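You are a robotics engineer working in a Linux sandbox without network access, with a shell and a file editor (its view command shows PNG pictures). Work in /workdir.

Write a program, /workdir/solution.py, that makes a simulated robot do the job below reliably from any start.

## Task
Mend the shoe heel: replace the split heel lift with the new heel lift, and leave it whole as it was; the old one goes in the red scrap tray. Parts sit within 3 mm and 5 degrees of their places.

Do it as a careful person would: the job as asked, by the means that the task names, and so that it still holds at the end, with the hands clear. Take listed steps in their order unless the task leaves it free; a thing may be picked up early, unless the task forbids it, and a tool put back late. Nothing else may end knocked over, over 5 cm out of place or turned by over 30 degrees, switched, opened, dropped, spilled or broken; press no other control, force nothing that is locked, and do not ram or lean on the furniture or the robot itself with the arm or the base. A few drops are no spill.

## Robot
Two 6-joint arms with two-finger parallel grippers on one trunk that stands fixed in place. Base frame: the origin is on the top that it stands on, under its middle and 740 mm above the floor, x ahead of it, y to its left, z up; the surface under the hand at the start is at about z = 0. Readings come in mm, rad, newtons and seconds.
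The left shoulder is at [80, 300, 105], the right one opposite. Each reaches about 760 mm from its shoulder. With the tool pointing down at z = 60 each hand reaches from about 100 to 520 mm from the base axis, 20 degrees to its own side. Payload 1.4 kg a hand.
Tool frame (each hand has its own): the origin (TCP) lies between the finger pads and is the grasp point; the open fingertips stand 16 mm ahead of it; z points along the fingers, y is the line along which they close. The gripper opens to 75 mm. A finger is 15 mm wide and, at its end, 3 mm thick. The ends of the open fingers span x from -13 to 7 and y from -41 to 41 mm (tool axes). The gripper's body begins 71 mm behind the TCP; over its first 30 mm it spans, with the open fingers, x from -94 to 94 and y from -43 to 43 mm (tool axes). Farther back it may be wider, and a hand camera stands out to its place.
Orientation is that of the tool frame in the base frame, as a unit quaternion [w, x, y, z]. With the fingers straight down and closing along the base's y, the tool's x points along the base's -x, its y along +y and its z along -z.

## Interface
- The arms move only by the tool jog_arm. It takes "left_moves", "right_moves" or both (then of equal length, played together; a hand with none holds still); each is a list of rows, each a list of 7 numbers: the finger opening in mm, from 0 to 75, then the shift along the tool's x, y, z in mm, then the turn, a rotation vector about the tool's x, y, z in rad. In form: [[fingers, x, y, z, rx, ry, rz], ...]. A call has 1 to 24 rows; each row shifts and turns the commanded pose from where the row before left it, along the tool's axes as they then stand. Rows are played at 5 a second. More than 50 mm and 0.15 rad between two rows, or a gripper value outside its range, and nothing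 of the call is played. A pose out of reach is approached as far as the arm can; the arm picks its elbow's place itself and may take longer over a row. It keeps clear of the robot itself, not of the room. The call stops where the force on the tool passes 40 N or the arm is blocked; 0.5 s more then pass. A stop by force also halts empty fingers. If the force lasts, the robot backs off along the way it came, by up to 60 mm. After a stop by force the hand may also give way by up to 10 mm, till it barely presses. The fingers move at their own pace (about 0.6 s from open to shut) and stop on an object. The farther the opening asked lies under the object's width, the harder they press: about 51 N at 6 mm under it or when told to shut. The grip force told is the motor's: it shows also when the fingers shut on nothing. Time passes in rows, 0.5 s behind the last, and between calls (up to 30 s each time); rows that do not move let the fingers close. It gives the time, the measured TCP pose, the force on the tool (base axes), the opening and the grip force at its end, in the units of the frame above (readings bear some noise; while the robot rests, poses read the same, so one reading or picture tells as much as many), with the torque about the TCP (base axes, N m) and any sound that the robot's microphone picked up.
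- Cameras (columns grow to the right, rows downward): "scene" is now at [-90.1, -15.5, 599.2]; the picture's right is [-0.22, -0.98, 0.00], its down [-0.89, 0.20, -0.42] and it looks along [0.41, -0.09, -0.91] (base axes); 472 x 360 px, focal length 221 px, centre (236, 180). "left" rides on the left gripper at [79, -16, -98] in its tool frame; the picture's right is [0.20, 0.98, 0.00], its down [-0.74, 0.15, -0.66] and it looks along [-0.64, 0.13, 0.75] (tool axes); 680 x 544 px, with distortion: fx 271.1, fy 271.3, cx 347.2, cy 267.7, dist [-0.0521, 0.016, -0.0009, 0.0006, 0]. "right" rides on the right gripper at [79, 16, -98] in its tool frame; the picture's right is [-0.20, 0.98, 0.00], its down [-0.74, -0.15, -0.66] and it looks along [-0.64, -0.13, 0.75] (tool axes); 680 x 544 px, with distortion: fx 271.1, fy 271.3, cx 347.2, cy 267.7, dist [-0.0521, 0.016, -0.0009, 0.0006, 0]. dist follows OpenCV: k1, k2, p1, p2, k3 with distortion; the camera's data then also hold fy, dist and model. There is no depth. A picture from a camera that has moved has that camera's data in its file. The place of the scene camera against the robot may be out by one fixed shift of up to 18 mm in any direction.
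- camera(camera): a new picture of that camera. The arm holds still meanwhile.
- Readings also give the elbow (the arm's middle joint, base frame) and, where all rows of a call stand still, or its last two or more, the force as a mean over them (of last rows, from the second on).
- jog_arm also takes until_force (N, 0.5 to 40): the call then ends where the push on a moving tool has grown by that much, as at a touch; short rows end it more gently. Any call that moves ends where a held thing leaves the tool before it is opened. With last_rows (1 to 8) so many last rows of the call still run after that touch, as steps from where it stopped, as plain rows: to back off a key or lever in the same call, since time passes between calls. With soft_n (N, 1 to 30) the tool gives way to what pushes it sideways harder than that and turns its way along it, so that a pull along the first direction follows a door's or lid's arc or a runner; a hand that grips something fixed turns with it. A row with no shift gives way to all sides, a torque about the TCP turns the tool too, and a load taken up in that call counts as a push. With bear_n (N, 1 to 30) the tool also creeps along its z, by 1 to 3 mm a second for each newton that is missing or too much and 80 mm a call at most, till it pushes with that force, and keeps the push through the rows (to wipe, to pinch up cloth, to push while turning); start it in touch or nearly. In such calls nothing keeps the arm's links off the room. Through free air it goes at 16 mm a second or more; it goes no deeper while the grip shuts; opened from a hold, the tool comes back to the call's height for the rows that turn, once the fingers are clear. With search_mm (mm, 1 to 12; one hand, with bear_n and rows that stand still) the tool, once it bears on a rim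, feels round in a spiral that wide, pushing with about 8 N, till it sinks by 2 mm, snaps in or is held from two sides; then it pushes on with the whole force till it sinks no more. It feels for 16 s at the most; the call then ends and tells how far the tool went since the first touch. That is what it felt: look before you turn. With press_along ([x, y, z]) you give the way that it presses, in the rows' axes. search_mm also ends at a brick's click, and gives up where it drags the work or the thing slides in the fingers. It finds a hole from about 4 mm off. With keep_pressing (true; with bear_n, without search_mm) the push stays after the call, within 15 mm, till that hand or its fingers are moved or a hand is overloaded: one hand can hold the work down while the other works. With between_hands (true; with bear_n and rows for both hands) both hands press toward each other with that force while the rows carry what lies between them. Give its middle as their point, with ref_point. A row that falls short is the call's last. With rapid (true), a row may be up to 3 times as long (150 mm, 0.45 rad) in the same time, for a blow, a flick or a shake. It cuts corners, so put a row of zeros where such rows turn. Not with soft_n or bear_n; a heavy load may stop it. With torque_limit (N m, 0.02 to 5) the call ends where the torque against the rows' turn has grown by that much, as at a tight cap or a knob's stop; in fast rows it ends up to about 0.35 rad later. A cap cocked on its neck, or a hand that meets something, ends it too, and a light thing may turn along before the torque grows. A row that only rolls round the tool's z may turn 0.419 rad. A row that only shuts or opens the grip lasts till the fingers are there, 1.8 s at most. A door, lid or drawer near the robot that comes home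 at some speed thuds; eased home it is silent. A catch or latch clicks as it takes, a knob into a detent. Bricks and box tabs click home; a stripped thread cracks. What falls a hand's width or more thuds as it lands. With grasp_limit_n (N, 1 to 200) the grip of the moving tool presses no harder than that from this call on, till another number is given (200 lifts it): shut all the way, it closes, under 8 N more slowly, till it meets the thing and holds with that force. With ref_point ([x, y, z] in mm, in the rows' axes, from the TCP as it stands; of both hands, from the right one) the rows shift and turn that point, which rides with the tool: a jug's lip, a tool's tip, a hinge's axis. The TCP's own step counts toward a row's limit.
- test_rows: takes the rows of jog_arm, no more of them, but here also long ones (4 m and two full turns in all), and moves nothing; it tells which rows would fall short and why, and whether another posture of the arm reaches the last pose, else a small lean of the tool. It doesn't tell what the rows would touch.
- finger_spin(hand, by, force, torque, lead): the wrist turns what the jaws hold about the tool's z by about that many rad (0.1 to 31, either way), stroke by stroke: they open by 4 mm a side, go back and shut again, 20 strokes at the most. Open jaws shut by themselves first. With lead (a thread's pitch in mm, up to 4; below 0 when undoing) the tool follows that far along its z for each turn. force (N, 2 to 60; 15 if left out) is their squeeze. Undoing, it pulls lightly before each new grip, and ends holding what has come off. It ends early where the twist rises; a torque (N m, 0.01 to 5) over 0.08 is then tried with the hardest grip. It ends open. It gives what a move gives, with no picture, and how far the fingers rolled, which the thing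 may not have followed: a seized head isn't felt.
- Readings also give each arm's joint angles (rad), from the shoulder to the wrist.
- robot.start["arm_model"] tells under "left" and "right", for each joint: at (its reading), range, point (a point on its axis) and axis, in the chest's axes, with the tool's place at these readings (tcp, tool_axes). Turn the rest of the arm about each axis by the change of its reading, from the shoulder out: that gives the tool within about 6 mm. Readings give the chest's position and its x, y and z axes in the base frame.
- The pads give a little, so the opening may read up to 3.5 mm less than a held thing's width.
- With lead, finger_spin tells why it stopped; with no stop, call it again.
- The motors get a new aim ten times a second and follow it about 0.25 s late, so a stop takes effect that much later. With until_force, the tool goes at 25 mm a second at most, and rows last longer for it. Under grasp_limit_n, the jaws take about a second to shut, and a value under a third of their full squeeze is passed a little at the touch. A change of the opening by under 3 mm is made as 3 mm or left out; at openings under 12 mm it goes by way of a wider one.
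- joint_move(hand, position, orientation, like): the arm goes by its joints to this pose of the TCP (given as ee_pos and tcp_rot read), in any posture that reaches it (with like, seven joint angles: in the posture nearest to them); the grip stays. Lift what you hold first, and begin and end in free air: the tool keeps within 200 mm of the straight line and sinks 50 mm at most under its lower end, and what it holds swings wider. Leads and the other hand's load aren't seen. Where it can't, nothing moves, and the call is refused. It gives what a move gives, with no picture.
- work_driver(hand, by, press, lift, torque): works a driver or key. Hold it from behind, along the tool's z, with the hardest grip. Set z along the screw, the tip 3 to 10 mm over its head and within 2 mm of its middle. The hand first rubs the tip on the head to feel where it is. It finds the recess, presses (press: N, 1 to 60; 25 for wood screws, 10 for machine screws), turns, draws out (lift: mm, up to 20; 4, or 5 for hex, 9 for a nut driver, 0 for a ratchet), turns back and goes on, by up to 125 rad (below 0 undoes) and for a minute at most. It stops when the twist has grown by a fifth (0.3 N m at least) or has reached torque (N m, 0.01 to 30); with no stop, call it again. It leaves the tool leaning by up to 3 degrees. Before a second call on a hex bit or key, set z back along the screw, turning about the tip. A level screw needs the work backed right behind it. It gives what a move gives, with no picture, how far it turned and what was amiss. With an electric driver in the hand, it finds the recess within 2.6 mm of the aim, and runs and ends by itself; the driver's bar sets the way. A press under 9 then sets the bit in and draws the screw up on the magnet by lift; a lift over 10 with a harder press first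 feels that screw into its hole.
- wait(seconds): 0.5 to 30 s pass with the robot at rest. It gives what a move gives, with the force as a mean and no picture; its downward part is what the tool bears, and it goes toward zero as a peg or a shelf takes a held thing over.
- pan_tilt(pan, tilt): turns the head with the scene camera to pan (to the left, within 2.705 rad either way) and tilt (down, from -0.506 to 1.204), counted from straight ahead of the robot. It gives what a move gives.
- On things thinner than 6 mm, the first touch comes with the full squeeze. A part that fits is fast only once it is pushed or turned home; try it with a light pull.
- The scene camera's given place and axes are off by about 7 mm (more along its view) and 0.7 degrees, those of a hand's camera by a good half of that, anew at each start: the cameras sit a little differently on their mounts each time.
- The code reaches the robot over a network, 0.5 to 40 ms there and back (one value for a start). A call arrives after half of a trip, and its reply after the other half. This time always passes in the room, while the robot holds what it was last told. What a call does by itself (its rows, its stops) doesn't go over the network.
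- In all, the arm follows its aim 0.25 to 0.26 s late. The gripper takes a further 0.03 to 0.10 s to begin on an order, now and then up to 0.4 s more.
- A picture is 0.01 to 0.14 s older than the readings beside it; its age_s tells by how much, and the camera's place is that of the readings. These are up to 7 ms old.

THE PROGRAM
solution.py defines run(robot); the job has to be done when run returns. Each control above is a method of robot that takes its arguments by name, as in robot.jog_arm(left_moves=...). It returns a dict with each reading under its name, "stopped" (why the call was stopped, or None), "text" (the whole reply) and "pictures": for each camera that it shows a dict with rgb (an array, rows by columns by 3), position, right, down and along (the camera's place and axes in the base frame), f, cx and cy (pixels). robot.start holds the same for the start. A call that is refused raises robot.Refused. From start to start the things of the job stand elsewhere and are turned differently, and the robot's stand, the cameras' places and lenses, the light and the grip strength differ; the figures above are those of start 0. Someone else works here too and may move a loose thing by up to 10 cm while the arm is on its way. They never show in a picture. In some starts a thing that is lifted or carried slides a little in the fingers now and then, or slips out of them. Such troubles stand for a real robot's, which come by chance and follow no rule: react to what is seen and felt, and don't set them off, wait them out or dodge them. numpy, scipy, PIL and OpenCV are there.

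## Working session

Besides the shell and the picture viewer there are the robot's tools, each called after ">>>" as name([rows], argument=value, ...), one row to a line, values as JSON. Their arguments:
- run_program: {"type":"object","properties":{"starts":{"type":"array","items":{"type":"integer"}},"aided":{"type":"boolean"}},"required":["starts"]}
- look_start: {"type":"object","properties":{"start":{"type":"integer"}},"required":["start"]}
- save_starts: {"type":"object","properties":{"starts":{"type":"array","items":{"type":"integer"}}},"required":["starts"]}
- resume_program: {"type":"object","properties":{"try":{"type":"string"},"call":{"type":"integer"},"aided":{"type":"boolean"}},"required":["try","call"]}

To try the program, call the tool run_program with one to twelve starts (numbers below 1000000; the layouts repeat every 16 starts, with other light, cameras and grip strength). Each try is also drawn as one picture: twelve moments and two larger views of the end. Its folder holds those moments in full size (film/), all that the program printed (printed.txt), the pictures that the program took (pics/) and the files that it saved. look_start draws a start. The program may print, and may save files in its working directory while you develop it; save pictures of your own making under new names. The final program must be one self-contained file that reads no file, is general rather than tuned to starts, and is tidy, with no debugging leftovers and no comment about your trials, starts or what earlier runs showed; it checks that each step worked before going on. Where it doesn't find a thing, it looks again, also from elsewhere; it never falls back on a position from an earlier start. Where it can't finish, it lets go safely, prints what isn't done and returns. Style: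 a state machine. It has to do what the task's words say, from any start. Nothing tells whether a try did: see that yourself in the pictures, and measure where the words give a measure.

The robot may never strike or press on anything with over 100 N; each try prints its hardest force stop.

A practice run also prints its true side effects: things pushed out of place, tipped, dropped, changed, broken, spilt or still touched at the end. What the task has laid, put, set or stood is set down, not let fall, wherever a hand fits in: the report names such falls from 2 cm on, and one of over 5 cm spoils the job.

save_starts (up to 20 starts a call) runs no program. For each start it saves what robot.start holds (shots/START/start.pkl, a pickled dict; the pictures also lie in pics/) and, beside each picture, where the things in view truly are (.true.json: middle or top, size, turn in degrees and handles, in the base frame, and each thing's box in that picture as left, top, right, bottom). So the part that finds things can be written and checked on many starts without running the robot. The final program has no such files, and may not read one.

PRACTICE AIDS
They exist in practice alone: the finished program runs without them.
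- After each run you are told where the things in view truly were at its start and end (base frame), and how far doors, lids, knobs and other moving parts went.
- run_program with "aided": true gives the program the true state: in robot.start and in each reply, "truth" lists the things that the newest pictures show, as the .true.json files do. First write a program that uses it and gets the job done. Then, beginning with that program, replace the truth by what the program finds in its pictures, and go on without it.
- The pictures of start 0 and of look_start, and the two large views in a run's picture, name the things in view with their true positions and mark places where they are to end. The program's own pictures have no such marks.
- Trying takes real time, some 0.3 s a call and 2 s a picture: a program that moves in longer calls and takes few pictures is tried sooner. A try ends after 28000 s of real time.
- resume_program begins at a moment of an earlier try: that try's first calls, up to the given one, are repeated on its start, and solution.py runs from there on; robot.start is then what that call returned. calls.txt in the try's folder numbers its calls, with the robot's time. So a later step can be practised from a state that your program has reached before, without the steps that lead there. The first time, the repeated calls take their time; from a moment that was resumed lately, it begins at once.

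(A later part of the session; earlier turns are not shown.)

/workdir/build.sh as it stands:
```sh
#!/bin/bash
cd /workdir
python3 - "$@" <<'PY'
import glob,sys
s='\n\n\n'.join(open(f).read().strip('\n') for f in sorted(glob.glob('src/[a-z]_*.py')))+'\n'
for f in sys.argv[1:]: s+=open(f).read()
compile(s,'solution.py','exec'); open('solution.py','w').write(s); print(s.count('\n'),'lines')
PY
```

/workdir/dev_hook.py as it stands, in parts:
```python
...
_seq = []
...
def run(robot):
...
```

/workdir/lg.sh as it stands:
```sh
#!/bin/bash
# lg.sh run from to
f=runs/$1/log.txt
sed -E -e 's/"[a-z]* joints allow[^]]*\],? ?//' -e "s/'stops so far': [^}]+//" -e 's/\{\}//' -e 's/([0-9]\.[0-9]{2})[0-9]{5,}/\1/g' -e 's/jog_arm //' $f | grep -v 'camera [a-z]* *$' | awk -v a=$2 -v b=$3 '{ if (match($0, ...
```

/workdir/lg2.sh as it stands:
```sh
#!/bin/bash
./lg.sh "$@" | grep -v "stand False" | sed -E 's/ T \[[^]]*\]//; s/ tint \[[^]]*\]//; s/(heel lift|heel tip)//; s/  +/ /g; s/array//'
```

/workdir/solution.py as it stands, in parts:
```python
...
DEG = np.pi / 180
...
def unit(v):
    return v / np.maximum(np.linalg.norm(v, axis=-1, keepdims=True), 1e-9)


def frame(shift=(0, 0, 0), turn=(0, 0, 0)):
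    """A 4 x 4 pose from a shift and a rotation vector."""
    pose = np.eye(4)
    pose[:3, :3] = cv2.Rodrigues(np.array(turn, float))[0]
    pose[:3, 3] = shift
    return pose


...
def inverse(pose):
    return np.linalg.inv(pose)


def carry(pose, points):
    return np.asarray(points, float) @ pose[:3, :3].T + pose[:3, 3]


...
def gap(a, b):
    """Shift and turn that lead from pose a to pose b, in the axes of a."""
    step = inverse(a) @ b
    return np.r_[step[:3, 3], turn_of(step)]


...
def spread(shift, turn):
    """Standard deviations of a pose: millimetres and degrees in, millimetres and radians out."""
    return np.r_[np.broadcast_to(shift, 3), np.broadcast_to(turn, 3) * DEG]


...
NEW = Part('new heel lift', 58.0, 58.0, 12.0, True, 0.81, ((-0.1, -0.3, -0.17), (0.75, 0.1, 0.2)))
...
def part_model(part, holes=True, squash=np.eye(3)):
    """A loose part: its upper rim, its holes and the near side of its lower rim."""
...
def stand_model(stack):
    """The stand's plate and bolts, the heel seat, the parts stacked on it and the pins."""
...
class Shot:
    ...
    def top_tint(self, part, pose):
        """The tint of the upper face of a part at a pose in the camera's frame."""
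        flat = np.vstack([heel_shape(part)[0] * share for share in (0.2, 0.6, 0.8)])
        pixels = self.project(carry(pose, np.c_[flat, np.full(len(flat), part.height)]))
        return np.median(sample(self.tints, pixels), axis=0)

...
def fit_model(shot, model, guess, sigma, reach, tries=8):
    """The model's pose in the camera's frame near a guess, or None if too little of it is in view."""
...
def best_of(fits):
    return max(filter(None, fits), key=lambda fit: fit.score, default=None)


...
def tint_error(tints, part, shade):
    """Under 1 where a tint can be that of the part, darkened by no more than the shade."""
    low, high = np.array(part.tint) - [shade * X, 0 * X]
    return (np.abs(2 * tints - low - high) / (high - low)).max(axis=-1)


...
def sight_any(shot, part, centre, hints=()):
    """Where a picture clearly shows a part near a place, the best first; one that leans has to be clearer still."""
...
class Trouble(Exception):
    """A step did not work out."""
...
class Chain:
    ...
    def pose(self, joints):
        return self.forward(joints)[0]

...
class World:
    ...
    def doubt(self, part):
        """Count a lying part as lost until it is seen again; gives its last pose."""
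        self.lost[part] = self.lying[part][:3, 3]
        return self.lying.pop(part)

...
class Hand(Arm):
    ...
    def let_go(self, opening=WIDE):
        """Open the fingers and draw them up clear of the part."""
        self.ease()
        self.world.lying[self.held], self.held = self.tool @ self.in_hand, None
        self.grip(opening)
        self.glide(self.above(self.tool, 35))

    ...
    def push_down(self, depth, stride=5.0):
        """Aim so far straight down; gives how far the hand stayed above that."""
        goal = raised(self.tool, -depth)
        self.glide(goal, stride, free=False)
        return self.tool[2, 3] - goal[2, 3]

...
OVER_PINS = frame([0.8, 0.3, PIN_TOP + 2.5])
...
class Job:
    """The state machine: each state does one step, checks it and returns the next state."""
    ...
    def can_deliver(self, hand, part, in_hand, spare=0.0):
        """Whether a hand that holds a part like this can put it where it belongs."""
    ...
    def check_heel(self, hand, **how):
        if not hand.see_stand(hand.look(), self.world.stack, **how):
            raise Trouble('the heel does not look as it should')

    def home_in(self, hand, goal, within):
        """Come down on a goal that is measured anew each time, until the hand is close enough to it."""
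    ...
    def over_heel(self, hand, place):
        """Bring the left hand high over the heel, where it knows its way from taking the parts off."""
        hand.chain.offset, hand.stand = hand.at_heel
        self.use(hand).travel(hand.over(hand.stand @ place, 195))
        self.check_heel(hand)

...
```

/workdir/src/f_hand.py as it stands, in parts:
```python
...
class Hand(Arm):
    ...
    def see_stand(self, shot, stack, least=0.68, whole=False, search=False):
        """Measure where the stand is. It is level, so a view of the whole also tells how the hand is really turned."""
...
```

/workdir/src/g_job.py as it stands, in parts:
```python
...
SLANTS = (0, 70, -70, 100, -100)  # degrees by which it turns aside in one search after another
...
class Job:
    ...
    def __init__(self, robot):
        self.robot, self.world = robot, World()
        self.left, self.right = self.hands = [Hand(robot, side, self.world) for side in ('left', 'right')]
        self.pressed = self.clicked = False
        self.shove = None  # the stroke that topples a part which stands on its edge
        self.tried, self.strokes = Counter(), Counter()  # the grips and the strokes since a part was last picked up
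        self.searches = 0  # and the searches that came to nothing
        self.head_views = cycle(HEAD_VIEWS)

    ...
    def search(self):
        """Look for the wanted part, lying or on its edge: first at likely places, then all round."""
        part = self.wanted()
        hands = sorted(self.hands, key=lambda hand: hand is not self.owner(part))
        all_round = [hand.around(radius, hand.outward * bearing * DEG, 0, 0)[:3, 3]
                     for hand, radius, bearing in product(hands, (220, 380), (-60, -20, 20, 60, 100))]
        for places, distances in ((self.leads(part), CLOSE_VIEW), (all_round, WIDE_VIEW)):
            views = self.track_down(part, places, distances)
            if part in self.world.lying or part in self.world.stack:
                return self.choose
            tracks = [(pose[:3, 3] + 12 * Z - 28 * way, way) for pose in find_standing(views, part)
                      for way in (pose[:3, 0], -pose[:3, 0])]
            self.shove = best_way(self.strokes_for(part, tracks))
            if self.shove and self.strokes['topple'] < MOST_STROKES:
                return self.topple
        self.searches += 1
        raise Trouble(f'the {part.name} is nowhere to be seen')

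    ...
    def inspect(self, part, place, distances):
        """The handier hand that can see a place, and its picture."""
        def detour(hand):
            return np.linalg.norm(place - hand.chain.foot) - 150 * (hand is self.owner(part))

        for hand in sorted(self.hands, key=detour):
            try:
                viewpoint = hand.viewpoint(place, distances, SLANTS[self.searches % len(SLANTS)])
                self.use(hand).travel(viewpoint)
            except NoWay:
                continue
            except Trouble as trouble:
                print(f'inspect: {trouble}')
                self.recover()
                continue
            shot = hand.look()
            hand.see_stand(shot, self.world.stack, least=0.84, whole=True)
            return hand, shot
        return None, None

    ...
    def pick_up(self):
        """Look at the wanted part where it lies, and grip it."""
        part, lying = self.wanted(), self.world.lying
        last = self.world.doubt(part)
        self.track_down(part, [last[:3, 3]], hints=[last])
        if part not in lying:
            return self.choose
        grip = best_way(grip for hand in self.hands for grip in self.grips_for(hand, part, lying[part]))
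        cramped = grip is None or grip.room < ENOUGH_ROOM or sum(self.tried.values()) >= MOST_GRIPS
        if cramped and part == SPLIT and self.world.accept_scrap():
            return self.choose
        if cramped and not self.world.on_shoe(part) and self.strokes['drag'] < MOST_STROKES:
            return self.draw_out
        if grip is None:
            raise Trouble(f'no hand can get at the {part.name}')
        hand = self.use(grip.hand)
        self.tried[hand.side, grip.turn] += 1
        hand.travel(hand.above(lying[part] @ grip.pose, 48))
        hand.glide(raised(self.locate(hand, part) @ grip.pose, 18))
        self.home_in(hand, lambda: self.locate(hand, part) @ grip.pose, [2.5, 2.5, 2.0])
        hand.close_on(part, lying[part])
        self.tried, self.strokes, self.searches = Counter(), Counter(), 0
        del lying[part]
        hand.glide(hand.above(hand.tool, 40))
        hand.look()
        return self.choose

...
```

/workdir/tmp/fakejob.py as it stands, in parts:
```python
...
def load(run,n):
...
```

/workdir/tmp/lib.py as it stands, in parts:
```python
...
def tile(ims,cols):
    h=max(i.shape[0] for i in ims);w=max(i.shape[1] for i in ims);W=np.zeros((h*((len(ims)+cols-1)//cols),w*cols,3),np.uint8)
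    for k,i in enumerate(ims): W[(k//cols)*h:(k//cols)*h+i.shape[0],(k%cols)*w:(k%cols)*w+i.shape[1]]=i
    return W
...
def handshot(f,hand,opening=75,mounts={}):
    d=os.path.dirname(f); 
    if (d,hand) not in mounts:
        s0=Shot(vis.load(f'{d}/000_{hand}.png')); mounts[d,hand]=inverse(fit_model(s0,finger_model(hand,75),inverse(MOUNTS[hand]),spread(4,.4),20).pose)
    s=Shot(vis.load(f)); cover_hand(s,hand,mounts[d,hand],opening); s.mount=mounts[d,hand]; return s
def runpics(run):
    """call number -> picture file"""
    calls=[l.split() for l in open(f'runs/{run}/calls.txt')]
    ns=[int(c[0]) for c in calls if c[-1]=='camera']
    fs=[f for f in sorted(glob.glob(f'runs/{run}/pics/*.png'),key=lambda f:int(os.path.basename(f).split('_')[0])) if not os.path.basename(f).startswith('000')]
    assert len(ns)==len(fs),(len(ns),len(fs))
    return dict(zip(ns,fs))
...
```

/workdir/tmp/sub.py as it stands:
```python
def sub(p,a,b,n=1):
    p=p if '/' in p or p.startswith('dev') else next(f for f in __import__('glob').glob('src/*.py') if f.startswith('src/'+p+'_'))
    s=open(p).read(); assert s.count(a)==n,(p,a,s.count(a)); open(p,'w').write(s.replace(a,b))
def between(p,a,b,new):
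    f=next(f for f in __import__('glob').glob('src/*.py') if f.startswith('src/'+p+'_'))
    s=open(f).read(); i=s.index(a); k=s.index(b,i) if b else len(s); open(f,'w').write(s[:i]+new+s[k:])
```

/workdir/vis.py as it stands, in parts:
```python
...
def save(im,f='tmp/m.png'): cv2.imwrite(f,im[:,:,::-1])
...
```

View /workdir/runs/063_start232/film.png

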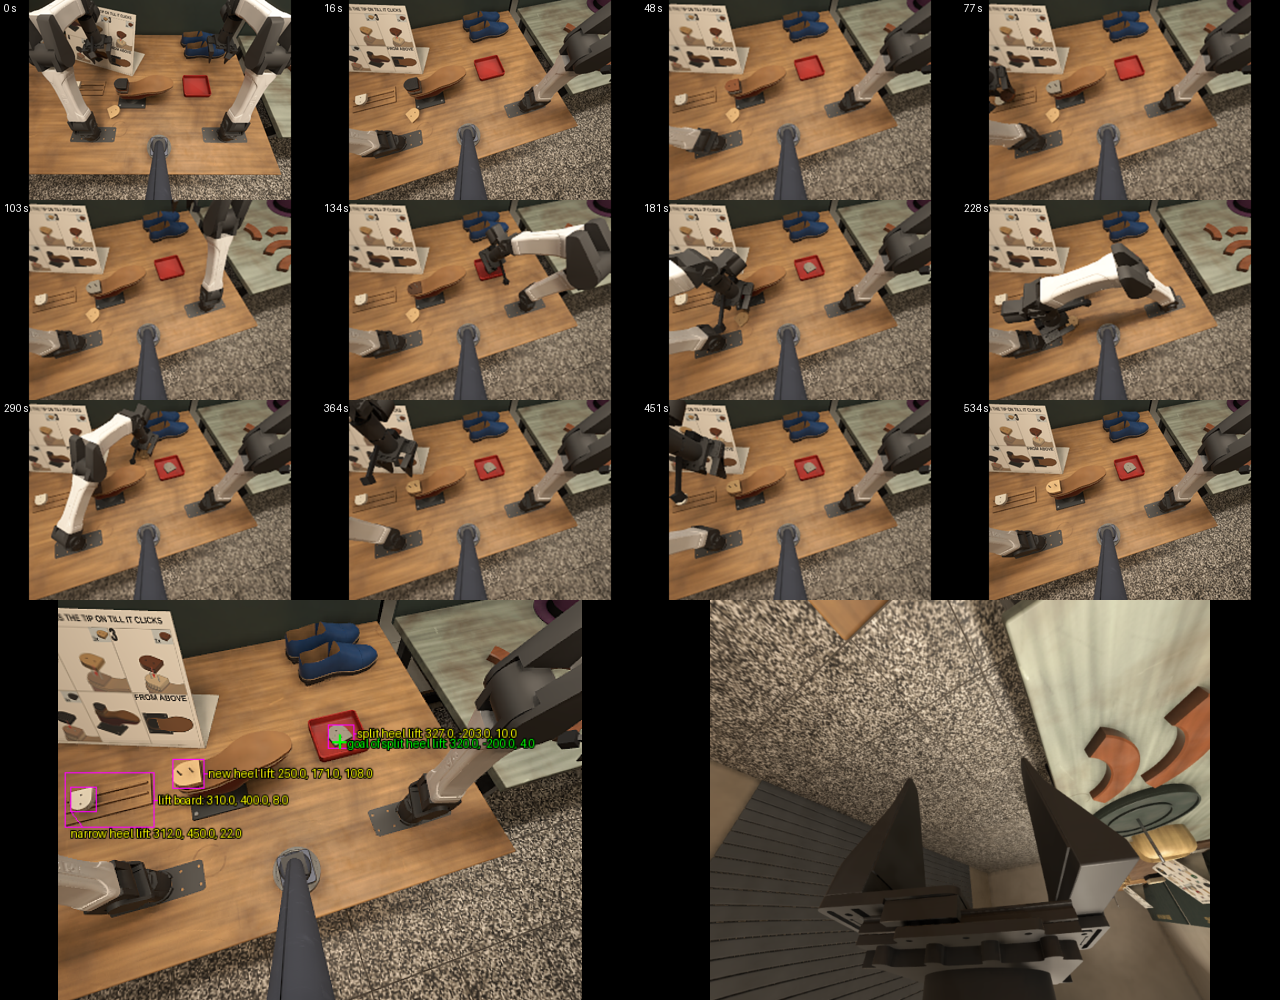

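```bash
cd /workdir && ./build.sh dev_hook.py && cat > tmp/t.py <<'E'
exec(open('tmp/lib.py').read())
R='063_start232'; P=runpics(R)
ims=[]
for n in (175,178,180,185,190,192):
    s=handshot(P[n],'left')
    ims.append(cv2.resize(s.rgb[20:330,140:540].clip(0,255).astype(np.uint8),None,fx=1.5,fy=1.5))
from PIL import Image
Image.fromarray(tile(ims,3)).save('tmp/m.png')
E
python3 - < tmp/t.py
```

```text
1895 lines
```

View /workdir/tmp/m.png

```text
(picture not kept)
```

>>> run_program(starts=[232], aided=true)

```text
start 232: the program ran to its end; ended at 377 s after 241 calls; force stops 0; side effects: none; picture: runs/064_start232/film.png
truly, at the start (base frame, mm): new heel lift middle [171.0, 220.0, 12.0], turned 117.0 degrees; sound heel lift middle [250.0, 171.0, 120.0], turned -90.0 degrees; rubber heel tip middle [250.0, 170.0, 132.0], turned -90.0 degrees; split heel lift middle [250.0, 171.0, 108.0], turned -90.0 degrees; red scrap tray top [320.0, -200.0, 4.0], turned -90.0 degrees; leaflet middle [551.0, 323.0, 133.0], turned -109.0 degrees; red scrap tray middle [320.0, -200.0, 15.0], turned -90.0 degrees; lift board middle [310.0, 400.0, 8.0], turned -90.0 degrees; mended loafer middle [578.0, -287.0, 44.0], turned -82.0 degrees; narrow heel lift middle [312.0, 450.0, 22.0], turned 0.0 degrees; mended loafer middle [682.0, -273.0, 44.0], turned -82.0 degrees
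truly, at the end (base frame, mm): new heel lift middle [250.0, 171.0, 108.0], turned -90.0 degrees; sound heel lift middle [250.0, 171.0, 120.0], turned -90.0 degrees; rubber heel tip middle [250.0, 170.0, 132.0], turned -90.0 degrees; split heel lift middle [330.0, -202.0, 10.0], turned -163.0 degrees; red scrap tray top [320.0, -200.0, 4.0], turned -90.0 degrees; narrow heel lift middle [312.0, 450.0, 22.0], turned 0.0 degrees; lift board middle [310.0, 400.0, 8.0], turned -90.0 degrees
The heel is mended and the split lift lies in the tray.
survey:rubber#0 take_off:rubber#10 park:rubber#25 take_off:sound#35 park:sound#47 take_off:split#57 scrap:split#79 pick_up:new#93 draw_out:new#96 pick_up:new#108 park:new#119 pick_up:new#131 put_on:new#146 pick_up:sound#163 put_on:sound#175 pick_up:rubber#191 put_on:rubber#205 press_home:#223 finish:#237
```

```bash
cd /workdir && cp tmp/solution_063.py solution.py && cat > tmp/t.py <<'E'
exec(open('tmp/lib.py').read())
R='063_start232'; P=runpics(R)
stand0=frame([250,172.5,102],Z*-90*DEG)
for n in (185,190,192,194,196,198,200):
    s=handshot(P[n],'left'); s.shade=1.0
    f=best_of(fit_model(s,stand_model([NEW]),inverse(s.pose)@frame([dx,dy,0])@stand0,spread(8,4),24) for dx in (-8,0,8) for dy in (-8,0,8))
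    seen=s.pose@f.pose; s.pose=stand0@inverse(f.pose)
    g=fit_model(s,stand_model([]),f.pose,spread(4.5,[2.5,2.5,2]),20)
    print(n,'stand[NEW]',round(f.score,2),seen[:3,3],'stand[]',round(g.score,2),gap(f.pose,g.pose)[:3],gap(f.pose,g.pose)[3:]/DEG)
    h=fit_model(s,part_model(NEW),f.pose,spread(4,4),16)
    print('   from seat',round(h.score,2),'marks',round(h.marks,2),gap(f.pose,h.pose)[:3],gap(f.pose,h.pose)[3:]/DEG,'tint',round(float(tint_error(s.top_tint(NEW,h.pose),NEW,1.0)),2))
    for z in (25,0):
      for p in sight_any(s,NEW,carry(stand0,Z*z)):
        e=gap(stand0,p); eye=s.pose[:3,3]; top=stand0[:3,3]
        print('     any',z,e[:3],e[3:]/DEG,'top_of_heel',round(np.linalg.norm(np.cross(top-eye,unit(carry(p,Z*12)-eye))),1))
E
python3 - < tmp/t.py
```

```text
185 stand[NEW] 0.84 [259.22 162.   113.65] stand[] 0.55 [ 0.65 -0.01 -1.17] [-0.02 -0.08 -0.11]
   from seat 0.86 marks 0.91 [ 0.31  0.27 -0.1 ] [ 0.27 -0.29 -0.34] tint 0.28
     any 0 [ 0.35  0.27 -0.13] [ 0.25 -0.31 -0.39] top_of_heel 9.8
190 stand[NEW] 0.92 [253.58 164.57 111.1 ] stand[] 0.61 [-0.04 -0.04 -0.21] [ 0.04 -0.05  0.02]
   from seat 0.89 marks 0.92 [ 0.18  0.24 -0.21] [ 0.03 -0.33 -0.41] tint 0.35
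     any 0 [ 0.2   0.27 -0.25] [ 0.04 -0.37 -0.43] top_of_heel 7.4
     any 0 [ 0.17  0.21 -0.16] [-0.02 -0.39 -0.47] top_of_heel 7.4
192 stand[NEW] 0.97 [252.81 163.63 109.55] stand[] 0.67 [ 0.01 -0.   -0.49] [ 0.01 -0.01  0.04]
   from seat 0.96 marks 0.9 [-0.04 -0.1   0.33] [-0.67 -0.26 -0.69] tint 0.4
     any 0 [-0.05 -0.11  0.35] [-0.69 -0.27 -0.7 ] top_of_heel 5.4
     any 0 [-0.05 -0.14  0.39] [-0.79 -0.37 -0.75] top_of_heel 5.4
194 stand[NEW] 0.94 [252.44 163.81 111.61] stand[] 0.66 [-0.01  0.15 -0.43] [-0.03 -0.04  0.  ]
   from seat 0.9 marks 0.93 [0.14 0.05 0.08] [-0.02 -0.28 -0.63] tint 0.27
     any 0 [0.15 0.07 0.06] [-0.01 -0.29 -0.66] top_of_heel 8.5
     any 0 [ 0.11 -0.02  0.15] [-0.08 -0.28 -0.7 ] top_of_heel 8.6
196 stand[NEW] 0.92 [254.03 164.46 111.27] stand[] 0.61 [-0.01  0.   -0.34] [ 0.01 -0.04  0.04]
   from seat 0.88 marks 0.91 [ 0.13  0.16 -0.08] [ 0.01 -0.28 -0.31] tint 0.33
     any 0 [ 0.14  0.17 -0.1 ] [ 0.01 -0.3  -0.33] top_of_heel 7.4
     any 0 [ 0.13  0.15 -0.07] [-0.01 -0.37 -0.36] top_of_heel 7.4
198 stand[NEW] 0.97 [252.88 163.75 109.57] stand[] 0.67 [ 0.02 -0.03 -0.46] [ 0.03 -0.02  0.03]
   from seat 0.96 marks 0.9 [-0.04 -0.07  0.35] [-0.55 -0.35 -0.76] tint 0.4
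     any 0 [-0.04 -0.07  0.36] [-0.57 -0.38 -0.77] top_of_heel 5.4
     any 0 [-0.04 -0.1   0.4 ] [-0.65 -0.46 -0.82] top_of_heel 5.4
200 stand[NEW] 0.94 [252.58 163.85 111.49] stand[] 0.65 [ 0.08  0.18 -0.5 ] [-0.06 -0.02  0.03]
   from seat 0.91 marks 0.93 [ 0.03 -0.02  0.22] [-0.15 -0.39 -0.99] tint 0.29
     any 0 [ 0.04 -0.02  0.22] [-0.16 -0.42 -1.06] top_of_heel 8.7
     any 0 [ 0.   -0.08  0.29] [-0.19 -0.43 -1.07] top_of_heel 8.7
```

```bash
cd /workdir && cat > tmp/t.py <<'E'
exec(open('tmp/sub.py').read())
sub('g','''        """The handier hand that can see a place, and its picture."""''','''        """The handier hand that can see a place, and its picture. The part may have slid on to the heel."""''')
sub('g','''            hand.see_stand(shot, self.world.stack, least=0.84, whole=True)
            return hand, shot
''','''            if not hand.see_stand(shot, self.world.stack, least=0.84, whole=True):
                hand.see_stand(shot, self.world.stack + [part], least=0.84, whole=True)
            return hand, shot
''')
sub('g','''        self.searches = 0  # and the searches that came to nothing
''','''        self.misses = 0  # and the searches that came to nothing; a single look counts half
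''')
sub('g','''        self.searches += 1
''','''        self.misses += 1
''')
sub('g','SLANTS[self.searches % len(SLANTS)]','SLANTS[int(self.misses) % len(SLANTS)]')
sub('g','''        if part not in lying:
            return self.choose
''','''        if part not in lying:
            self.misses += 0.5
            return self.choose
''')
sub('g','self.tried, self.strokes, self.searches = Counter(), Counter(), 0','self.tried, self.strokes, self.misses = Counter(), Counter(), 0')
E
python3 - < tmp/t.py && grep -n "searches\|misses" src/*.py; cat > tmp/exp.py <<'E'

def FIRST(job):
    rep = job.robot.r.wait(seconds=0.5)
    for hand in job.hands: hand.reply = rep; hand.aim = None
    job.world.stack = []; job.world.lost = {NEW: carry(job.left.stand, Z * 19)}
    job.survey = job.recover
    job.run()
E
python3 - <<'PY'
import pickle
s=pickle.load(open('/workdir/runs/064_start232/states.pkl','rb'))
open('/workdir/tmp/resume_hook.py','w').write(f'\nRESUME = (185, {s[163]!r})\n')
PY
./build.sh dev_hook.py tmp/resume_hook.py tmp/exp.py
```

```text
src/g_job.py:28:        self.misses = 0  # and the searches that came to nothing; a single look counts half
src/g_job.py:340:        self.misses += 1
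src/g_job.py:372:                viewpoint = hand.viewpoint(place, distances, SLANTS[int(self.misses) % len(SLANTS)])
src/g_job.py:404:            self.misses += 0.5
src/g_job.py:420:        self.tried, self.strokes, self.misses = Counter(), Counter(), 0
1906 lines
```

>>> resume_program(try="063_start232", call=185, aided=true)

```text
start 232: the program ran to its end; ended at 444 s after 84 calls; force stops 0; side effects: none; picture: runs/065_start232/film.png
truly, at the start (base frame, mm): new heel lift middle [171.0, 220.0, 12.0], turned 117.0 degrees; sound heel lift middle [250.0, 171.0, 120.0], turned -90.0 degrees; rubber heel tip middle [250.0, 170.0, 132.0], turned -90.0 degrees; split heel lift middle [250.0, 171.0, 108.0], turned -90.0 degrees; red scrap tray top [320.0, -200.0, 4.0], turned -90.0 degrees; leaflet middle [551.0, 323.0, 133.0], turned -109.0 degrees; red scrap tray middle [320.0, -200.0, 15.0], turned -90.0 degrees; lift board middle [310.0, 400.0, 8.0], turned -90.0 degrees; mended loafer middle [578.0, -287.0, 44.0], turned -82.0 degrees; narrow heel lift middle [312.0, 450.0, 22.0], turned 0.0 degrees; mended loafer middle [682.0, -273.0, 44.0], turned -82.0 degrees
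truly, at the end (base frame, mm): new heel lift middle [251.0, 171.0, 108.0], turned -90.0 degrees; sound heel lift middle [250.0, 171.0, 120.0], turned -90.0 degrees; rubber heel tip middle [250.0, 170.0, 132.0], turned -90.0 degrees; split heel lift middle [327.0, -203.0, 10.0], turned -164.0 degrees; red scrap tray top [320.0, -200.0, 4.0], turned -90.0 degrees; narrow heel lift middle [312.0, 450.0, 22.0], turned 0.0 degrees; lift board middle [310.0, 400.0, 8.0], turned -90.0 degrees
The heel is mended and the split lift lies in the tray.
recover:new#185 search:new#188 pick_up:sound#192 put_on:sound#203 pick_up:rubber#221 put_on:rubber#233 press_home:#251 finish:#264
```

```bash
cd /workdir && ./build.sh && cp solution.py tmp/solution_066.py && cat > tmp/jam_hook.py <<'E'

_put0 = Job.put_on; _missed = set()
def _put1(self):
    hand = self.left; part = hand.held
    if part in _missed or not self.can_deliver(hand, part, hand.in_hand): return _put0(self)
    _missed.add(part)
    rng = np.random.default_rng(int(np.asarray(self.robot.start['pictures']['scene']['rgb'], np.int64).sum()) + len(_missed))
    def goal():
        self.check_heel(hand)
        return hand.stand @ OVER_PINS @ inverse(hand.in_hand)
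    self.over_heel(hand, inverse(hand.in_hand))
    self.home_in(hand, goal, [1.0, 1.0, 1.8])
    hand.push_down(rng.uniform(3, 10), 1.5)
    hand.let_go()
    t = self.robot.r.camera(camera='left').get('truth', []); self.robot.n += 1
    _seq.append('[JAM %s]' % [(np.round(x['centre']).tolist(), round(x['yaw']), x.get('tilt')) for x in t if x['name'] == part.name and 'centre' in x][:1])
    self.world.doubt(part)
    raise Trouble('forced ' + part.name)
_put1.__name__ = 'put_on'
Job.put_on = _put1
E
./build.sh dev_hook.py tmp/jam_hook.py
```

```text
1810 lines
1917 lines
```

>>> run_program(starts=[192,197,200,201,204,206], aided=true)

```text
start 192: the program ran to its end; ended at 346 s after 230 calls; force stops 0; side effects: none; picture: runs/066_start192/film.png
truly, at the start (base frame, mm): new heel lift middle [407.0, 247.0, 6.0], turned 49.0 degrees; sound heel lift middle [250.0, 71.0, 120.0], turned -90.0 degrees; rubber heel tip middle [250.0, 70.0, 132.0], turned -90.0 degrees; split heel lift middle [250.0, 71.0, 108.0], turned -90.0 degrees; red scrap tray top [320.0, -300.0, 4.0], turned -90.0 degrees; red scrap tray middle [320.0, -300.0, 15.0], turned -90.0 degrees; narrow heel lift middle [312.0, 350.0, 22.0], turned 0.0 degrees; lift board middle [310.0, 300.0, 8.0], turned -90.0 degrees; leaflet middle [608.0, 265.0, 133.0], turned -88.0 degrees; mended loafer middle [578.0, -387.0, 44.0], turned -82.0 degrees; mended loafer middle [682.0, -373.0, 44.0], turned -82.0 degrees
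truly, at the end (base frame, mm): new heel lift middle [250.0, 71.0, 108.0], turned -90.0 degrees; sound heel lift middle [250.0, 71.0, 120.0], turned -91.0 degrees; rubber heel tip middle [250.0, 70.0, 132.0], turned -90.0 degrees; split heel lift middle [319.0, -304.0, 10.0], turned 178.0 degrees; red scrap tray top [320.0, -300.0, 4.0], turned -90.0 degrees; narrow heel lift middle [312.0, 350.0, 22.0], turned 0.0 degrees
pick_up: the new heel lift is not where it was
pick_up: the new heel lift slipped out of the fingers
put_on: forced new heel lift
put_on: forced sound heel lift
put_on: forced rubber heel tip
The heel is mended and the split lift lies in the tray.
survey:rubber#0 take_off:rubber#10 park:rubber#22 take_off:sound#32 park:sound#46 take_off:split#56 scrap:split#78 pick_up:new#91! recover:new#96 pick_up:new#99 search:new#101 pick_up:new#110! recover:new#120 search:new#123 pick_up:new#125 [JAM [([250.0, 71.0, 108.0], -90, 0)]] recover:new#147 search:new#150 pick_up:sound#154 [JAM [([250.0, 71.0, 120.0], -91, 0)]] recover:sound#177 search:sound#180 pick_up:rubber#182 [JAM [([250.0, 70.0, 133.0], -90, 0)]] recover:rubber#208 search:rubber#211 press_home:#213 finish:#226

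start 197: the program ran to its end; ended at 331 s after 222 calls; force stops 0; side effects: none; picture: runs/066_start197/film.png
truly, at the start (base frame, mm): new heel lift middle [246.0, 182.0, 16.0], turned 16.0 degrees; sound heel lift middle [150.0, 21.0, 120.0], turned -90.0 degrees; rubber heel tip middle [150.0, 20.0, 132.0], turned -90.0 degrees; split heel lift middle [150.0, 21.0, 108.0], turned -90.0 degrees; red scrap tray top [220.0, -350.0, 4.0], turned -90.0 degrees; narrow heel lift middle [196.0, 294.0, 22.0], turned 6.0 degrees; lift board middle [199.0, 245.0, 8.0], turned -84.0 degrees; leaflet middle [475.0, 347.0, 133.0], turned -96.0 degrees; mended loafer middle [478.0, -437.0, 44.0], turned -82.0 degrees; red scrap tray middle [220.0, -350.0, 15.0], turned -90.0 degrees; mended loafer middle [582.0, -423.0, 44.0], turned -82.0 degrees
truly, at the end (base frame, mm): new heel lift middle [150.0, 21.0, 108.0], turned -90.0 degrees; sound heel lift middle [150.0, 20.0, 120.0], turned -89.0 degrees; rubber heel tip middle [150.0, 20.0, 132.0], turned -90.0 degrees; split heel lift middle [215.0, -354.0, 10.0], turned -157.0 degrees; red scrap tray top [220.0, -350.0, 4.0], turned -90.0 degrees; red scrap tray middle [220.0, -350.0, 15.0], turned -90.0 degrees; narrow heel lift middle [196.0, 294.0, 22.0], turned 6.0 degrees; lift board middle [199.0, 245.0, 8.0], turned -84.0 degrees
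put_on: forced new heel lift
put_on: forced sound heel lift
pick_up: the rubber heel tip is not where it was
put_on: forced rubber heel tip
The heel is mended and the split lift lies in the tray.
survey:rubber#0 take_off:rubber#10 park:rubber#26 take_off:sound#37 park:sound#50 take_off:split#62 scrap:split#79 pick_up:new#95 [JAM [([150.0, 21.0, 108.0], -90, 0)]] recover:new#124 search:new#127 pick_up:sound#129 [JAM [([150.0, 20.0, 120.0], -89, 0)]] recover:sound#157 search:sound#160 pick_up:rubber#162! recover:rubber#167 pick_up:rubber#170 [JAM [([150.0, 20.0, 133.0], -90, 0)]] recover:rubber#198 search:rubber#201 press_home:#203 finish:#218

start 200: the program ran to its end; ended at 809 s after 442 calls; force stops 0; side effects: none; picture: runs/066_start200/film.png
truly, at the start (base frame, mm): new heel lift middle [171.0, 220.0, 12.0], turned 117.0 degrees; sound heel lift middle [250.0, 171.0, 120.0], turned -90.0 degrees; rubber heel tip middle [250.0, 170.0, 132.0], turned -90.0 degrees; split heel lift middle [250.0, 171.0, 108.0], turned -90.0 degrees; red scrap tray top [320.0, -200.0, 4.0], turned -90.0 degrees; leaflet middle [551.0, 323.0, 133.0], turned -109.0 degrees; red scrap tray middle [320.0, -200.0, 15.0], turned -90.0 degrees; lift board middle [310.0, 400.0, 8.0], turned -90.0 degrees; mended loafer middle [578.0, -287.0, 44.0], turned -82.0 degrees; narrow heel lift middle [312.0, 450.0, 22.0], turned 0.0 degrees; mended loafer middle [682.0, -273.0, 44.0], turned -82.0 degrees
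truly, at the end (base frame, mm): new heel lift middle [250.0, 171.0, 108.0], turned -90.0 degrees; sound heel lift middle [250.0, 171.0, 120.0], turned -90.0 degrees; rubber heel tip middle [250.0, 170.0, 132.0], turned -89.0 degrees; split heel lift middle [337.0, -198.0, 10.0], turned -162.0 degrees; red scrap tray top [320.0, -200.0, 4.0], turned -90.0 degrees; narrow heel lift middle [312.0, 450.0, 22.0], turned 0.0 degrees; lift board middle [310.0, 400.0, 8.0], turned -90.0 degrees
park: the rubber heel tip slipped out of the fingers
put_on: forced new heel lift
search: the new heel lift is nowhere to be seen
put_on: forced sound heel lift
put_on: forced rubber heel tip
The heel is mended and the split lift lies in the tray.
survey:rubber#0 take_off:rubber#10 park:rubber#24! recover:rubber#25 search:rubber#28 take_off:sound#30 park:sound#41 take_off:split#52 scrap:split#76 pick_up:new#90 draw_out:new#95 pick_up:new#107 draw_out:new#109 pick_up:new#120 park:new#137 pick_up:new#149 [JAM [([276.0, 174.0, 131.0], -139, 90)]] recover:new#186 search:new#189! recover:new#274 search:new#277 pick_up:new#300 draw_out:new#302 pick_up:new#314 park:new#325 pick_up:new#336 put_on:new#347 pick_up:sound#364 [JAM [([250.0, 171.0, 120.0], -90, 0)]] recover:sound#391 search:sound#394 pick_up:rubber#396 [JAM [([250.0, 170.0, 133.0], -89, 0)]] recover:rubber#421 search:rubber#424 press_home:#426 finish:#438

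start 201: the program ran to its end; ended at 309 s after 211 calls; force stops 0; side effects: none; picture: runs/066_start201/film.png
truly, at the start (base frame, mm): new heel lift middle [215.0, 220.0, 6.0], turned -91.0 degrees; sound heel lift middle [250.0, 21.0, 120.0], turned -90.0 degrees; rubber heel tip middle [250.0, 20.0, 132.0], turned -90.0 degrees; split heel lift middle [250.0, 21.0, 108.0], turned -90.0 degrees; red scrap tray top [320.0, -350.0, 4.0], turned -90.0 degrees; narrow heel lift middle [312.0, 300.0, 22.0], turned 0.0 degrees; lift board middle [310.0, 250.0, 8.0], turned -90.0 degrees; red scrap tray middle [320.0, -350.0, 15.0], turned -90.0 degrees; leaflet middle [635.0, 338.0, 133.0], turned -87.0 degrees; mended loafer middle [578.0, -437.0, 44.0], turned -82.0 degrees; mended loafer middle [682.0, -423.0, 44.0], turned -82.0 degrees
truly, at the end (base frame, mm): new heel lift middle [250.0, 21.0, 108.0], turned -90.0 degrees; sound heel lift middle [250.0, 21.0, 120.0], turned -91.0 degrees; rubber heel tip middle [250.0, 20.0, 132.0], turned -90.0 degrees; split heel lift middle [318.0, -355.0, 10.0], turned 166.0 degrees; red scrap tray top [320.0, -350.0, 4.0], turned -90.0 degrees; red scrap tray middle [320.0, -350.0, 15.0], turned -90.0 degrees
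put_on: forced new heel lift
put_on: forced sound heel lift
put_on: forced rubber heel tip
The heel is mended and the split lift lies in the tray.
survey:rubber#0 take_off:rubber#10 park:rubber#28 take_off:sound#38 park:sound#52 take_off:split#62 scrap:split#78 pick_up:new#93 [JAM [([250.0, 21.0, 108.0], -90, 0)]] recover:new#123 search:new#126 pick_up:sound#130 [JAM [([250.0, 21.0, 120.0], -91, 0)]] recover:sound#160 search:sound#163 pick_up:rubber#165 [JAM [([250.0, 20.0, 133.0], -90, 0)]] recover:rubber#189 search:rubber#192 press_home:#194 finish:#207

start 204: the program ran to its end; ended at 389 s after 238 calls; force stops 0; side effects: none; picture: runs/066_start204/film.png
truly, at the start (base frame, mm): new heel lift middle [248.0, 52.0, 6.0], turned 112.0 degrees; sound heel lift middle [200.0, -29.0, 120.0], turned -90.0 degrees; rubber heel tip middle [200.0, -30.0, 132.0], turned -90.0 degrees; split heel lift middle [200.0, -29.0, 108.0], turned -90.0 degrees; red scrap tray top [270.0, -400.0, 4.0], turned -90.0 degrees; leaflet middle [526.0, 205.0, 133.0], turned -95.0 degrees; narrow heel lift middle [262.0, 250.0, 22.0], turned 0.0 degrees; lift board middle [260.0, 200.0, 8.0], turned -90.0 degrees; red scrap tray middle [270.0, -400.0, 15.0], turned -90.0 degrees; mended loafer middle [528.0, -487.0, 44.0], turned -82.0 degrees; mended loafer middle [632.0, -473.0, 44.0], turned -82.0 degrees
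truly, at the end (base frame, mm): new heel lift middle [200.0, -29.0, 108.0], turned -89.0 degrees; sound heel lift middle [200.0, -29.0, 120.0], turned -90.0 degrees; rubber heel tip middle [200.0, -30.0, 132.0], turned -90.0 degrees; split heel lift middle [269.0, -404.0, 10.0], turned 149.0 degrees; red scrap tray top [270.0, -400.0, 4.0], turned -90.0 degrees; red scrap tray middle [270.0, -400.0, 15.0], turned -90.0 degrees
put_on: forced new heel lift
put_on: forced sound heel lift
put_on: forced rubber heel tip
The heel is mended and the split lift lies in the tray.
survey:rubber#0 take_off:rubber#10 park:rubber#25 take_off:sound#37 park:sound#49 take_off:split#62 scrap:split#75 pick_up:new#90 park:new#107 pick_up:new#119 [JAM [([200.0, -29.0, 108.0], -89, 0)]] recover:new#143 search:new#146 pick_up:sound#150 [JAM [([200.0, -29.0, 120.0], -90, 0)]] recover:sound#177 search:sound#180 pick_up:sound#182 pick_up:rubber#184 [JAM [([200.0, -30.0, 133.0], -90, 0)]] recover:rubber#212 search:rubber#215 press_home:#217 finish:#234

start 206: the program ran to its end; ended at 346 s after 235 calls; force stops 0; side effects: none; picture: runs/066_start206/film.png
truly, at the start (base frame, mm): new heel lift middle [339.0, 242.0, 6.0], turned 54.0 degrees; sound heel lift middle [250.0, 171.0, 120.0], turned -90.0 degrees; rubber heel tip middle [250.0, 170.0, 132.0], turned -90.0 degrees; split heel lift middle [250.0, 171.0, 108.0], turned -90.0 degrees; red scrap tray top [320.0, -200.0, 4.0], turned -90.0 degrees; red scrap tray middle [320.0, -200.0, 15.0], turned -90.0 degrees; lift board middle [310.0, 400.0, 8.0], turned -90.0 degrees; mended loafer middle [578.0, -287.0, 44.0], turned -82.0 degrees; narrow heel lift middle [312.0, 450.0, 22.0], turned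 0.0 degrees; leaflet middle [622.0, 354.0, 133.0], turned -100.0 degrees; mended loafer middle [682.0, -273.0, 44.0], turned -82.0 degrees
truly, at the end (base frame, mm): new heel lift middle [250.0, 171.0, 108.0], turned -90.0 degrees; sound heel lift middle [250.0, 170.0, 120.0], turned -90.0 degrees; rubber heel tip middle [250.0, 170.0, 132.0], turned -92.0 degrees; split heel lift middle [328.0, -201.0, 10.0], turned -159.0 degrees; red scrap tray top [320.0, -200.0, 4.0], turned -90.0 degrees; narrow heel lift middle [312.0, 450.0, 22.0], turned 0.0 degrees; lift board middle [310.0, 400.0, 8.0], turned -90.0 degrees
put_on: forced new heel lift
pick_up: the sound heel lift is not where it was
put_on: forced sound heel lift
put_on: forced rubber heel tip
The heel is mended and the split lift lies in the tray.
survey:rubber#0 take_off:rubber#10 park:rubber#23 take_off:sound#33 park:sound#45 take_off:split#55 scrap:split#76 search:new#89 pick_up:new#96 park:new#107 pick_up:new#117 [JAM [([250.0, 171.0, 108.0], -90, 0)]] recover:new#141 search:new#144 pick_up:sound#148! recover:sound#152 pick_up:sound#155 [JAM [([250.0, 170.0, 120.0], -90, 0)]] recover:sound#183 search:sound#186 pick_up:rubber#188 [JAM [([250.0, 170.0, 133.0], -93, 0)]] recover:rubber#214 search:rubber#217 press_home:#219 finish:#231
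```

```bash
cd /workdir && cp tmp/solution_066.py solution.py && ./lg2.sh 066_start200 158 187 | cut -c1-210; echo; ./lg2.sh 064_start232 146 163 | cut -c1-210
```

```text
 #158 280.1 joint_move left 0 [452.4, -102.7, 49.6] F [0.2, -0.1, -0.6] g 74.8 0.1 
 #159 281.4 left 4 [454.6, -100.3, 36.2] F [3.55, -3.6, 0.52] g 74.8 0.1 
 part new 0.82/84 (([455.1, -95.7, 3.7]), -53, 3, [-0.15, -0.00, 0.05])
 #161 282.2 joint_move left 0 [454.3, -99.8, 34.4] F [2.3, -2.0, -0.3] g 74.8 0.1 
 #162 283.7 left 5 [455.5, -99.5, 23.9] F [3.77, -3.93, 1.8] g 74.8 0.1 
 approach err [0.5 2.2 0.2]
 part new 0.88/84 (([456.4, -96.5, 4. ]), -53, 3, [-0.27, -0.00, 0.05])
 #164 285.4 left 5 [458.4, -101.7, 26.3] F [3.55, -3.49, 0.85] g 74.8 0.2 
 approach err [2.2 0.1 2.4]
 part new 0.88/83 (([455.6, -94.9, 3.4]), -53, 2, [-0.18, -0.00, 0.05])
 #166 287.1 left 6 [456.7, -100.2, 23.6] F [3.03, -3.66, 1.03] g 74.8 0.0 
 approach err [ 0.8 1. -0.2]
 part new 0.86/84 (([455.5, -95.1, 2.8]), -53, 2, [-0.27, -0.00, 0.05])
 #168 288.6 left 3 [456.8, -100.7, 23.7] F [2.54, -2.87, 0.42] g 57.1 58.1 
 #169 290.3 left 6 [456.6, -101.1, 76.4] F [-4.07, 3.79, -1.82] g 57.1 57.7 
 held new 0.91/83 tips [ 5.6 -0.4 5.7] rot [ 0.1 -24.4 0.7]
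 #171 291.3 joint_move left 0 [456.1, -101.4, 77.2] F [-1.4, 1.2, -2.0] g 57.1 57.5 
 #172 296.7 left 24 [281.8, 144.7, 185.0] F [1.5, -1.9, 0.7] g 57.1 58.0 
 #173 298.0 left 4 [251.5, 164.6, 198.6] F [0.79, -1.35, 1.56] g 57.1 58.0 
 held new 0.92/83 tips [ 6.1 -0.5 5.4] rot [ 0.1 -25.8 0.5]
 stand True 0.86/121 [245.2 167.5 101.5] -94.6 off [ 0. -0. -0.2 3. 0.5 0.2] held@stand [-3.5 -2.8 76.3] [0.5 1.3 0.1]
 held new 0.92/83 tips [ 6.1 -0.5 5.4] rot [ -0. -25.8 0.3]
 stand True 0.86/121 [245.8 167. 101.7] -94.5 off [ 0. -0. -0.2 3. 0.5 0.2] held@stand [-3.9 -3.5 76.1] [0.5 1.3 0.1]
 #176 300.0 left 6 [256.5, 160.1, 155.1] F [1.4, -1.27, 1.63] g 57.1 57.7 
 approach err [ 0.9 0.2 -1.1]
 held new 0.94/83 tips [ 6.3 -0.5 5.3] rot [ -0.1 -25.8 0.2]
 stand True 0.87/81 [245.5 167.7 101.6] -94.6 off [ 0. -0. -0.2 3. 0.5 0.2] held@stand [ 0.9 1.6 32.5] [0.3 0.1 0.1]
 #178 301.8 left 6 [254.9, 161.5, 155.6] F [1.59, -1.3, 1.63] g 57.1 57.7 
 approach err [-0.8 1.1 -0.3]
 held new 0.92/83 tips [ 6.3 -0.5 5.3] rot [ -0.1 -25.8 0.2]
 stand True 0.87/79 [245.6 167.4 101.6] -94.5 off [ 0. -0. -0.2 3. 0.5 0.2] held@stand [-0.5 -0.5 33.2] [0.1 0.2 0. ]
 #180 303.7 left 6 [255.6, 160.2, 156.1] F [1.22, -1.39, 1.3] g 57.1 58.3 
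 approach err [ 0.3 -0.2 0.4]
 held new 0.93/84 tips [ 6. -0.6 5.4] rot [ -0.2 -25.7 0.1]
 stand True 0.88/81 [245.7 166.7 101.3] -94.6 off [ 0. -0. -0.2 3. 0.5 0.2] held@stand [ 0.5 0.5 34. ] [ 0.1 -0.1 -0.1]
 #182 305.3 left 5 [256.3, 158.7, 153.1] F [1.24, 0.01, 1.04] g 57.1 58.3 
 push (3.09, 1.5) 0.1 lag [ -3. -2. 13. -19. -0. 1.]
 #183 306.4 left 3 [256.1, 158.6, 153.2] F [0.9, -0.45, 0.28] g 57.1 57.7 
 #184 307.8 left 3 [256.7, 159.3, 153.1] F [-0.09, -0.25, -0.21] g 75.1 0.0 
 #185 309.5 left 6 [256.4, 158.1, 189.9] F [-1.46, 1.24, -1.82] g 75.1 0.0 
== recover new t=309.5 #186
 #187 310.2 joint_move left 0 [256.5, 158.3, 190.1] F [0.7, 0.4, 0.4] g 75.1 0.1 

== put_on new t=241.7 #146
 #147 247.6 left 24 [334.3, 335.1, 74.3] F [3.6, 1.2, 0.9] g 57.0 57.8 
 #148 252.9 left 24 [265.8, 175.4, 175.1] F [0.2, -0.4, -2.1] g 57.0 57.9 
 #149 254.5 left 5 [252.0, 157.4, 195.2] F [0.45, 0.21, -2.12] g 57.0 57.7 
 held new 0.91/83 tips [ 6.4 -0.5 4. ] rot [ -0.6 -14.5 -0.2]
 stand True 0.89/127 [244.5 166.9 102.4] -95.0 off [ 0. -0.1 -0.3 3. 0.5 0.2] held@stand [-0.9 -0.6 73.5] [ 0.3 -0.4 0.2]
 held new 0.90/83 tips [ 6.4 -0.5 4. ] rot [ -0.6 -14.6 -0.2]
 stand True 0.89/127 [244.5 166.9 102.3] -95.0 off [ 0. -0.1 -0.3 3. 0.5 0.2] held@stand [-0.9 -0.6 73.6] [ 0.3 -0.3 0.2]
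 #152 256.5 left 6 [251.3, 156.0, 153.3] F [1.66, -1.49, 1.16] g 57.0 58.1 
 approach err [-1.5 0.7 -1. ]
 held new 0.94/83 tips [ 6.4 -0.5 3.9] rot [ -0.3 -14.6 0.1]
 stand True 0.95/83 [245.7 168. 102.5] -94.6 off [ 0. -0.1 -0.3 3. 0.5 0.2] held@stand [ 1.5 -2.4 32.4] [-0.2 0. -0.5]
 #154 258.4 left 6 [253.6, 156.8, 154.1] F [1.83, -1.44, 0.95] g 57.0 58.1 
 approach err [-0.2 0.3 -0.3]
 held new 0.94/83 tips [ 6.3 -0.5 4. ] rot [ -0.2 -14.6 -0. ]
 stand True 0.94/85 [245.8 168.3 102.3] -94.6 off [ 0. -0.1 -0.3 3. 0.5 0.2] held@stand [ 0.8 -0. 33.3] [-0.3 0.1 0. ]
 #156 261.1 left 10 [253.1, 156.8, 139.4] F [1.42, -0.77, 1.25] g 57.0 58.5 
 push (12, 1.5) -2.6 lag [ 1. -9. 16. -25. 1. -1.]
 stand True 0.96/72 [245.7 167.5 102.1] -94.6 off [ 0. -0.1 -0.3 3. 0.5 0.2] held@stand [ 0.3 -0.5 18.9] [-0.6 0.3 0. ]
 #158 263.4 left 8 [252.5, 156.2, 120.7] F [1.09, 0.55, 9.81] g 57.0 57.2 
 push (np.float64(26.94),) 7.7 lag [ -2. 12. 40. -45. 1. 1.]
 stand True 0.97/68 [244.9 166.8 101.8] -94.9 off [ 0. -0.1 -0.3 3. 0.5 0.2] held@stand [ 0.8 -0. -0. ] [ 0.2 -0.2 0. ]
 #160 264.6 left 3 [252.4, 156.1, 121.2] F [1.34, 0.22, 2.43] g 57.0 58.3 
 #161 265.9 left 3 [252.4, 156.2, 121.2] F [1.05, -0.31, 0.69] g 75.0 0.0 
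 #162 267.5 left 5 [252.9, 155.6, 156.7] F [-1.62, 1.32, -1.61] g 75.0 0.0 
 stand True 0.92/157 [244.5 167.3 102.6] -94.8 off [ 0. -0.1 -0.3 3. 0.5 0.2] 
 part new 0.90/83 (([244.5, 166.9, 102.3]), -95, 0, [-0.37, -0.03, -0.01])
== pick_up sound t=267.5 #163
```

```bash
cd /workdir && ./build.sh && cmp solution.py tmp/solution_066.py && awk 'length>120{print FNR": "length}' solution.py; tail -5 solution.py
```

```text
1810 lines
        hand.let_go()


def run(robot):
    Job(robot).run()
```

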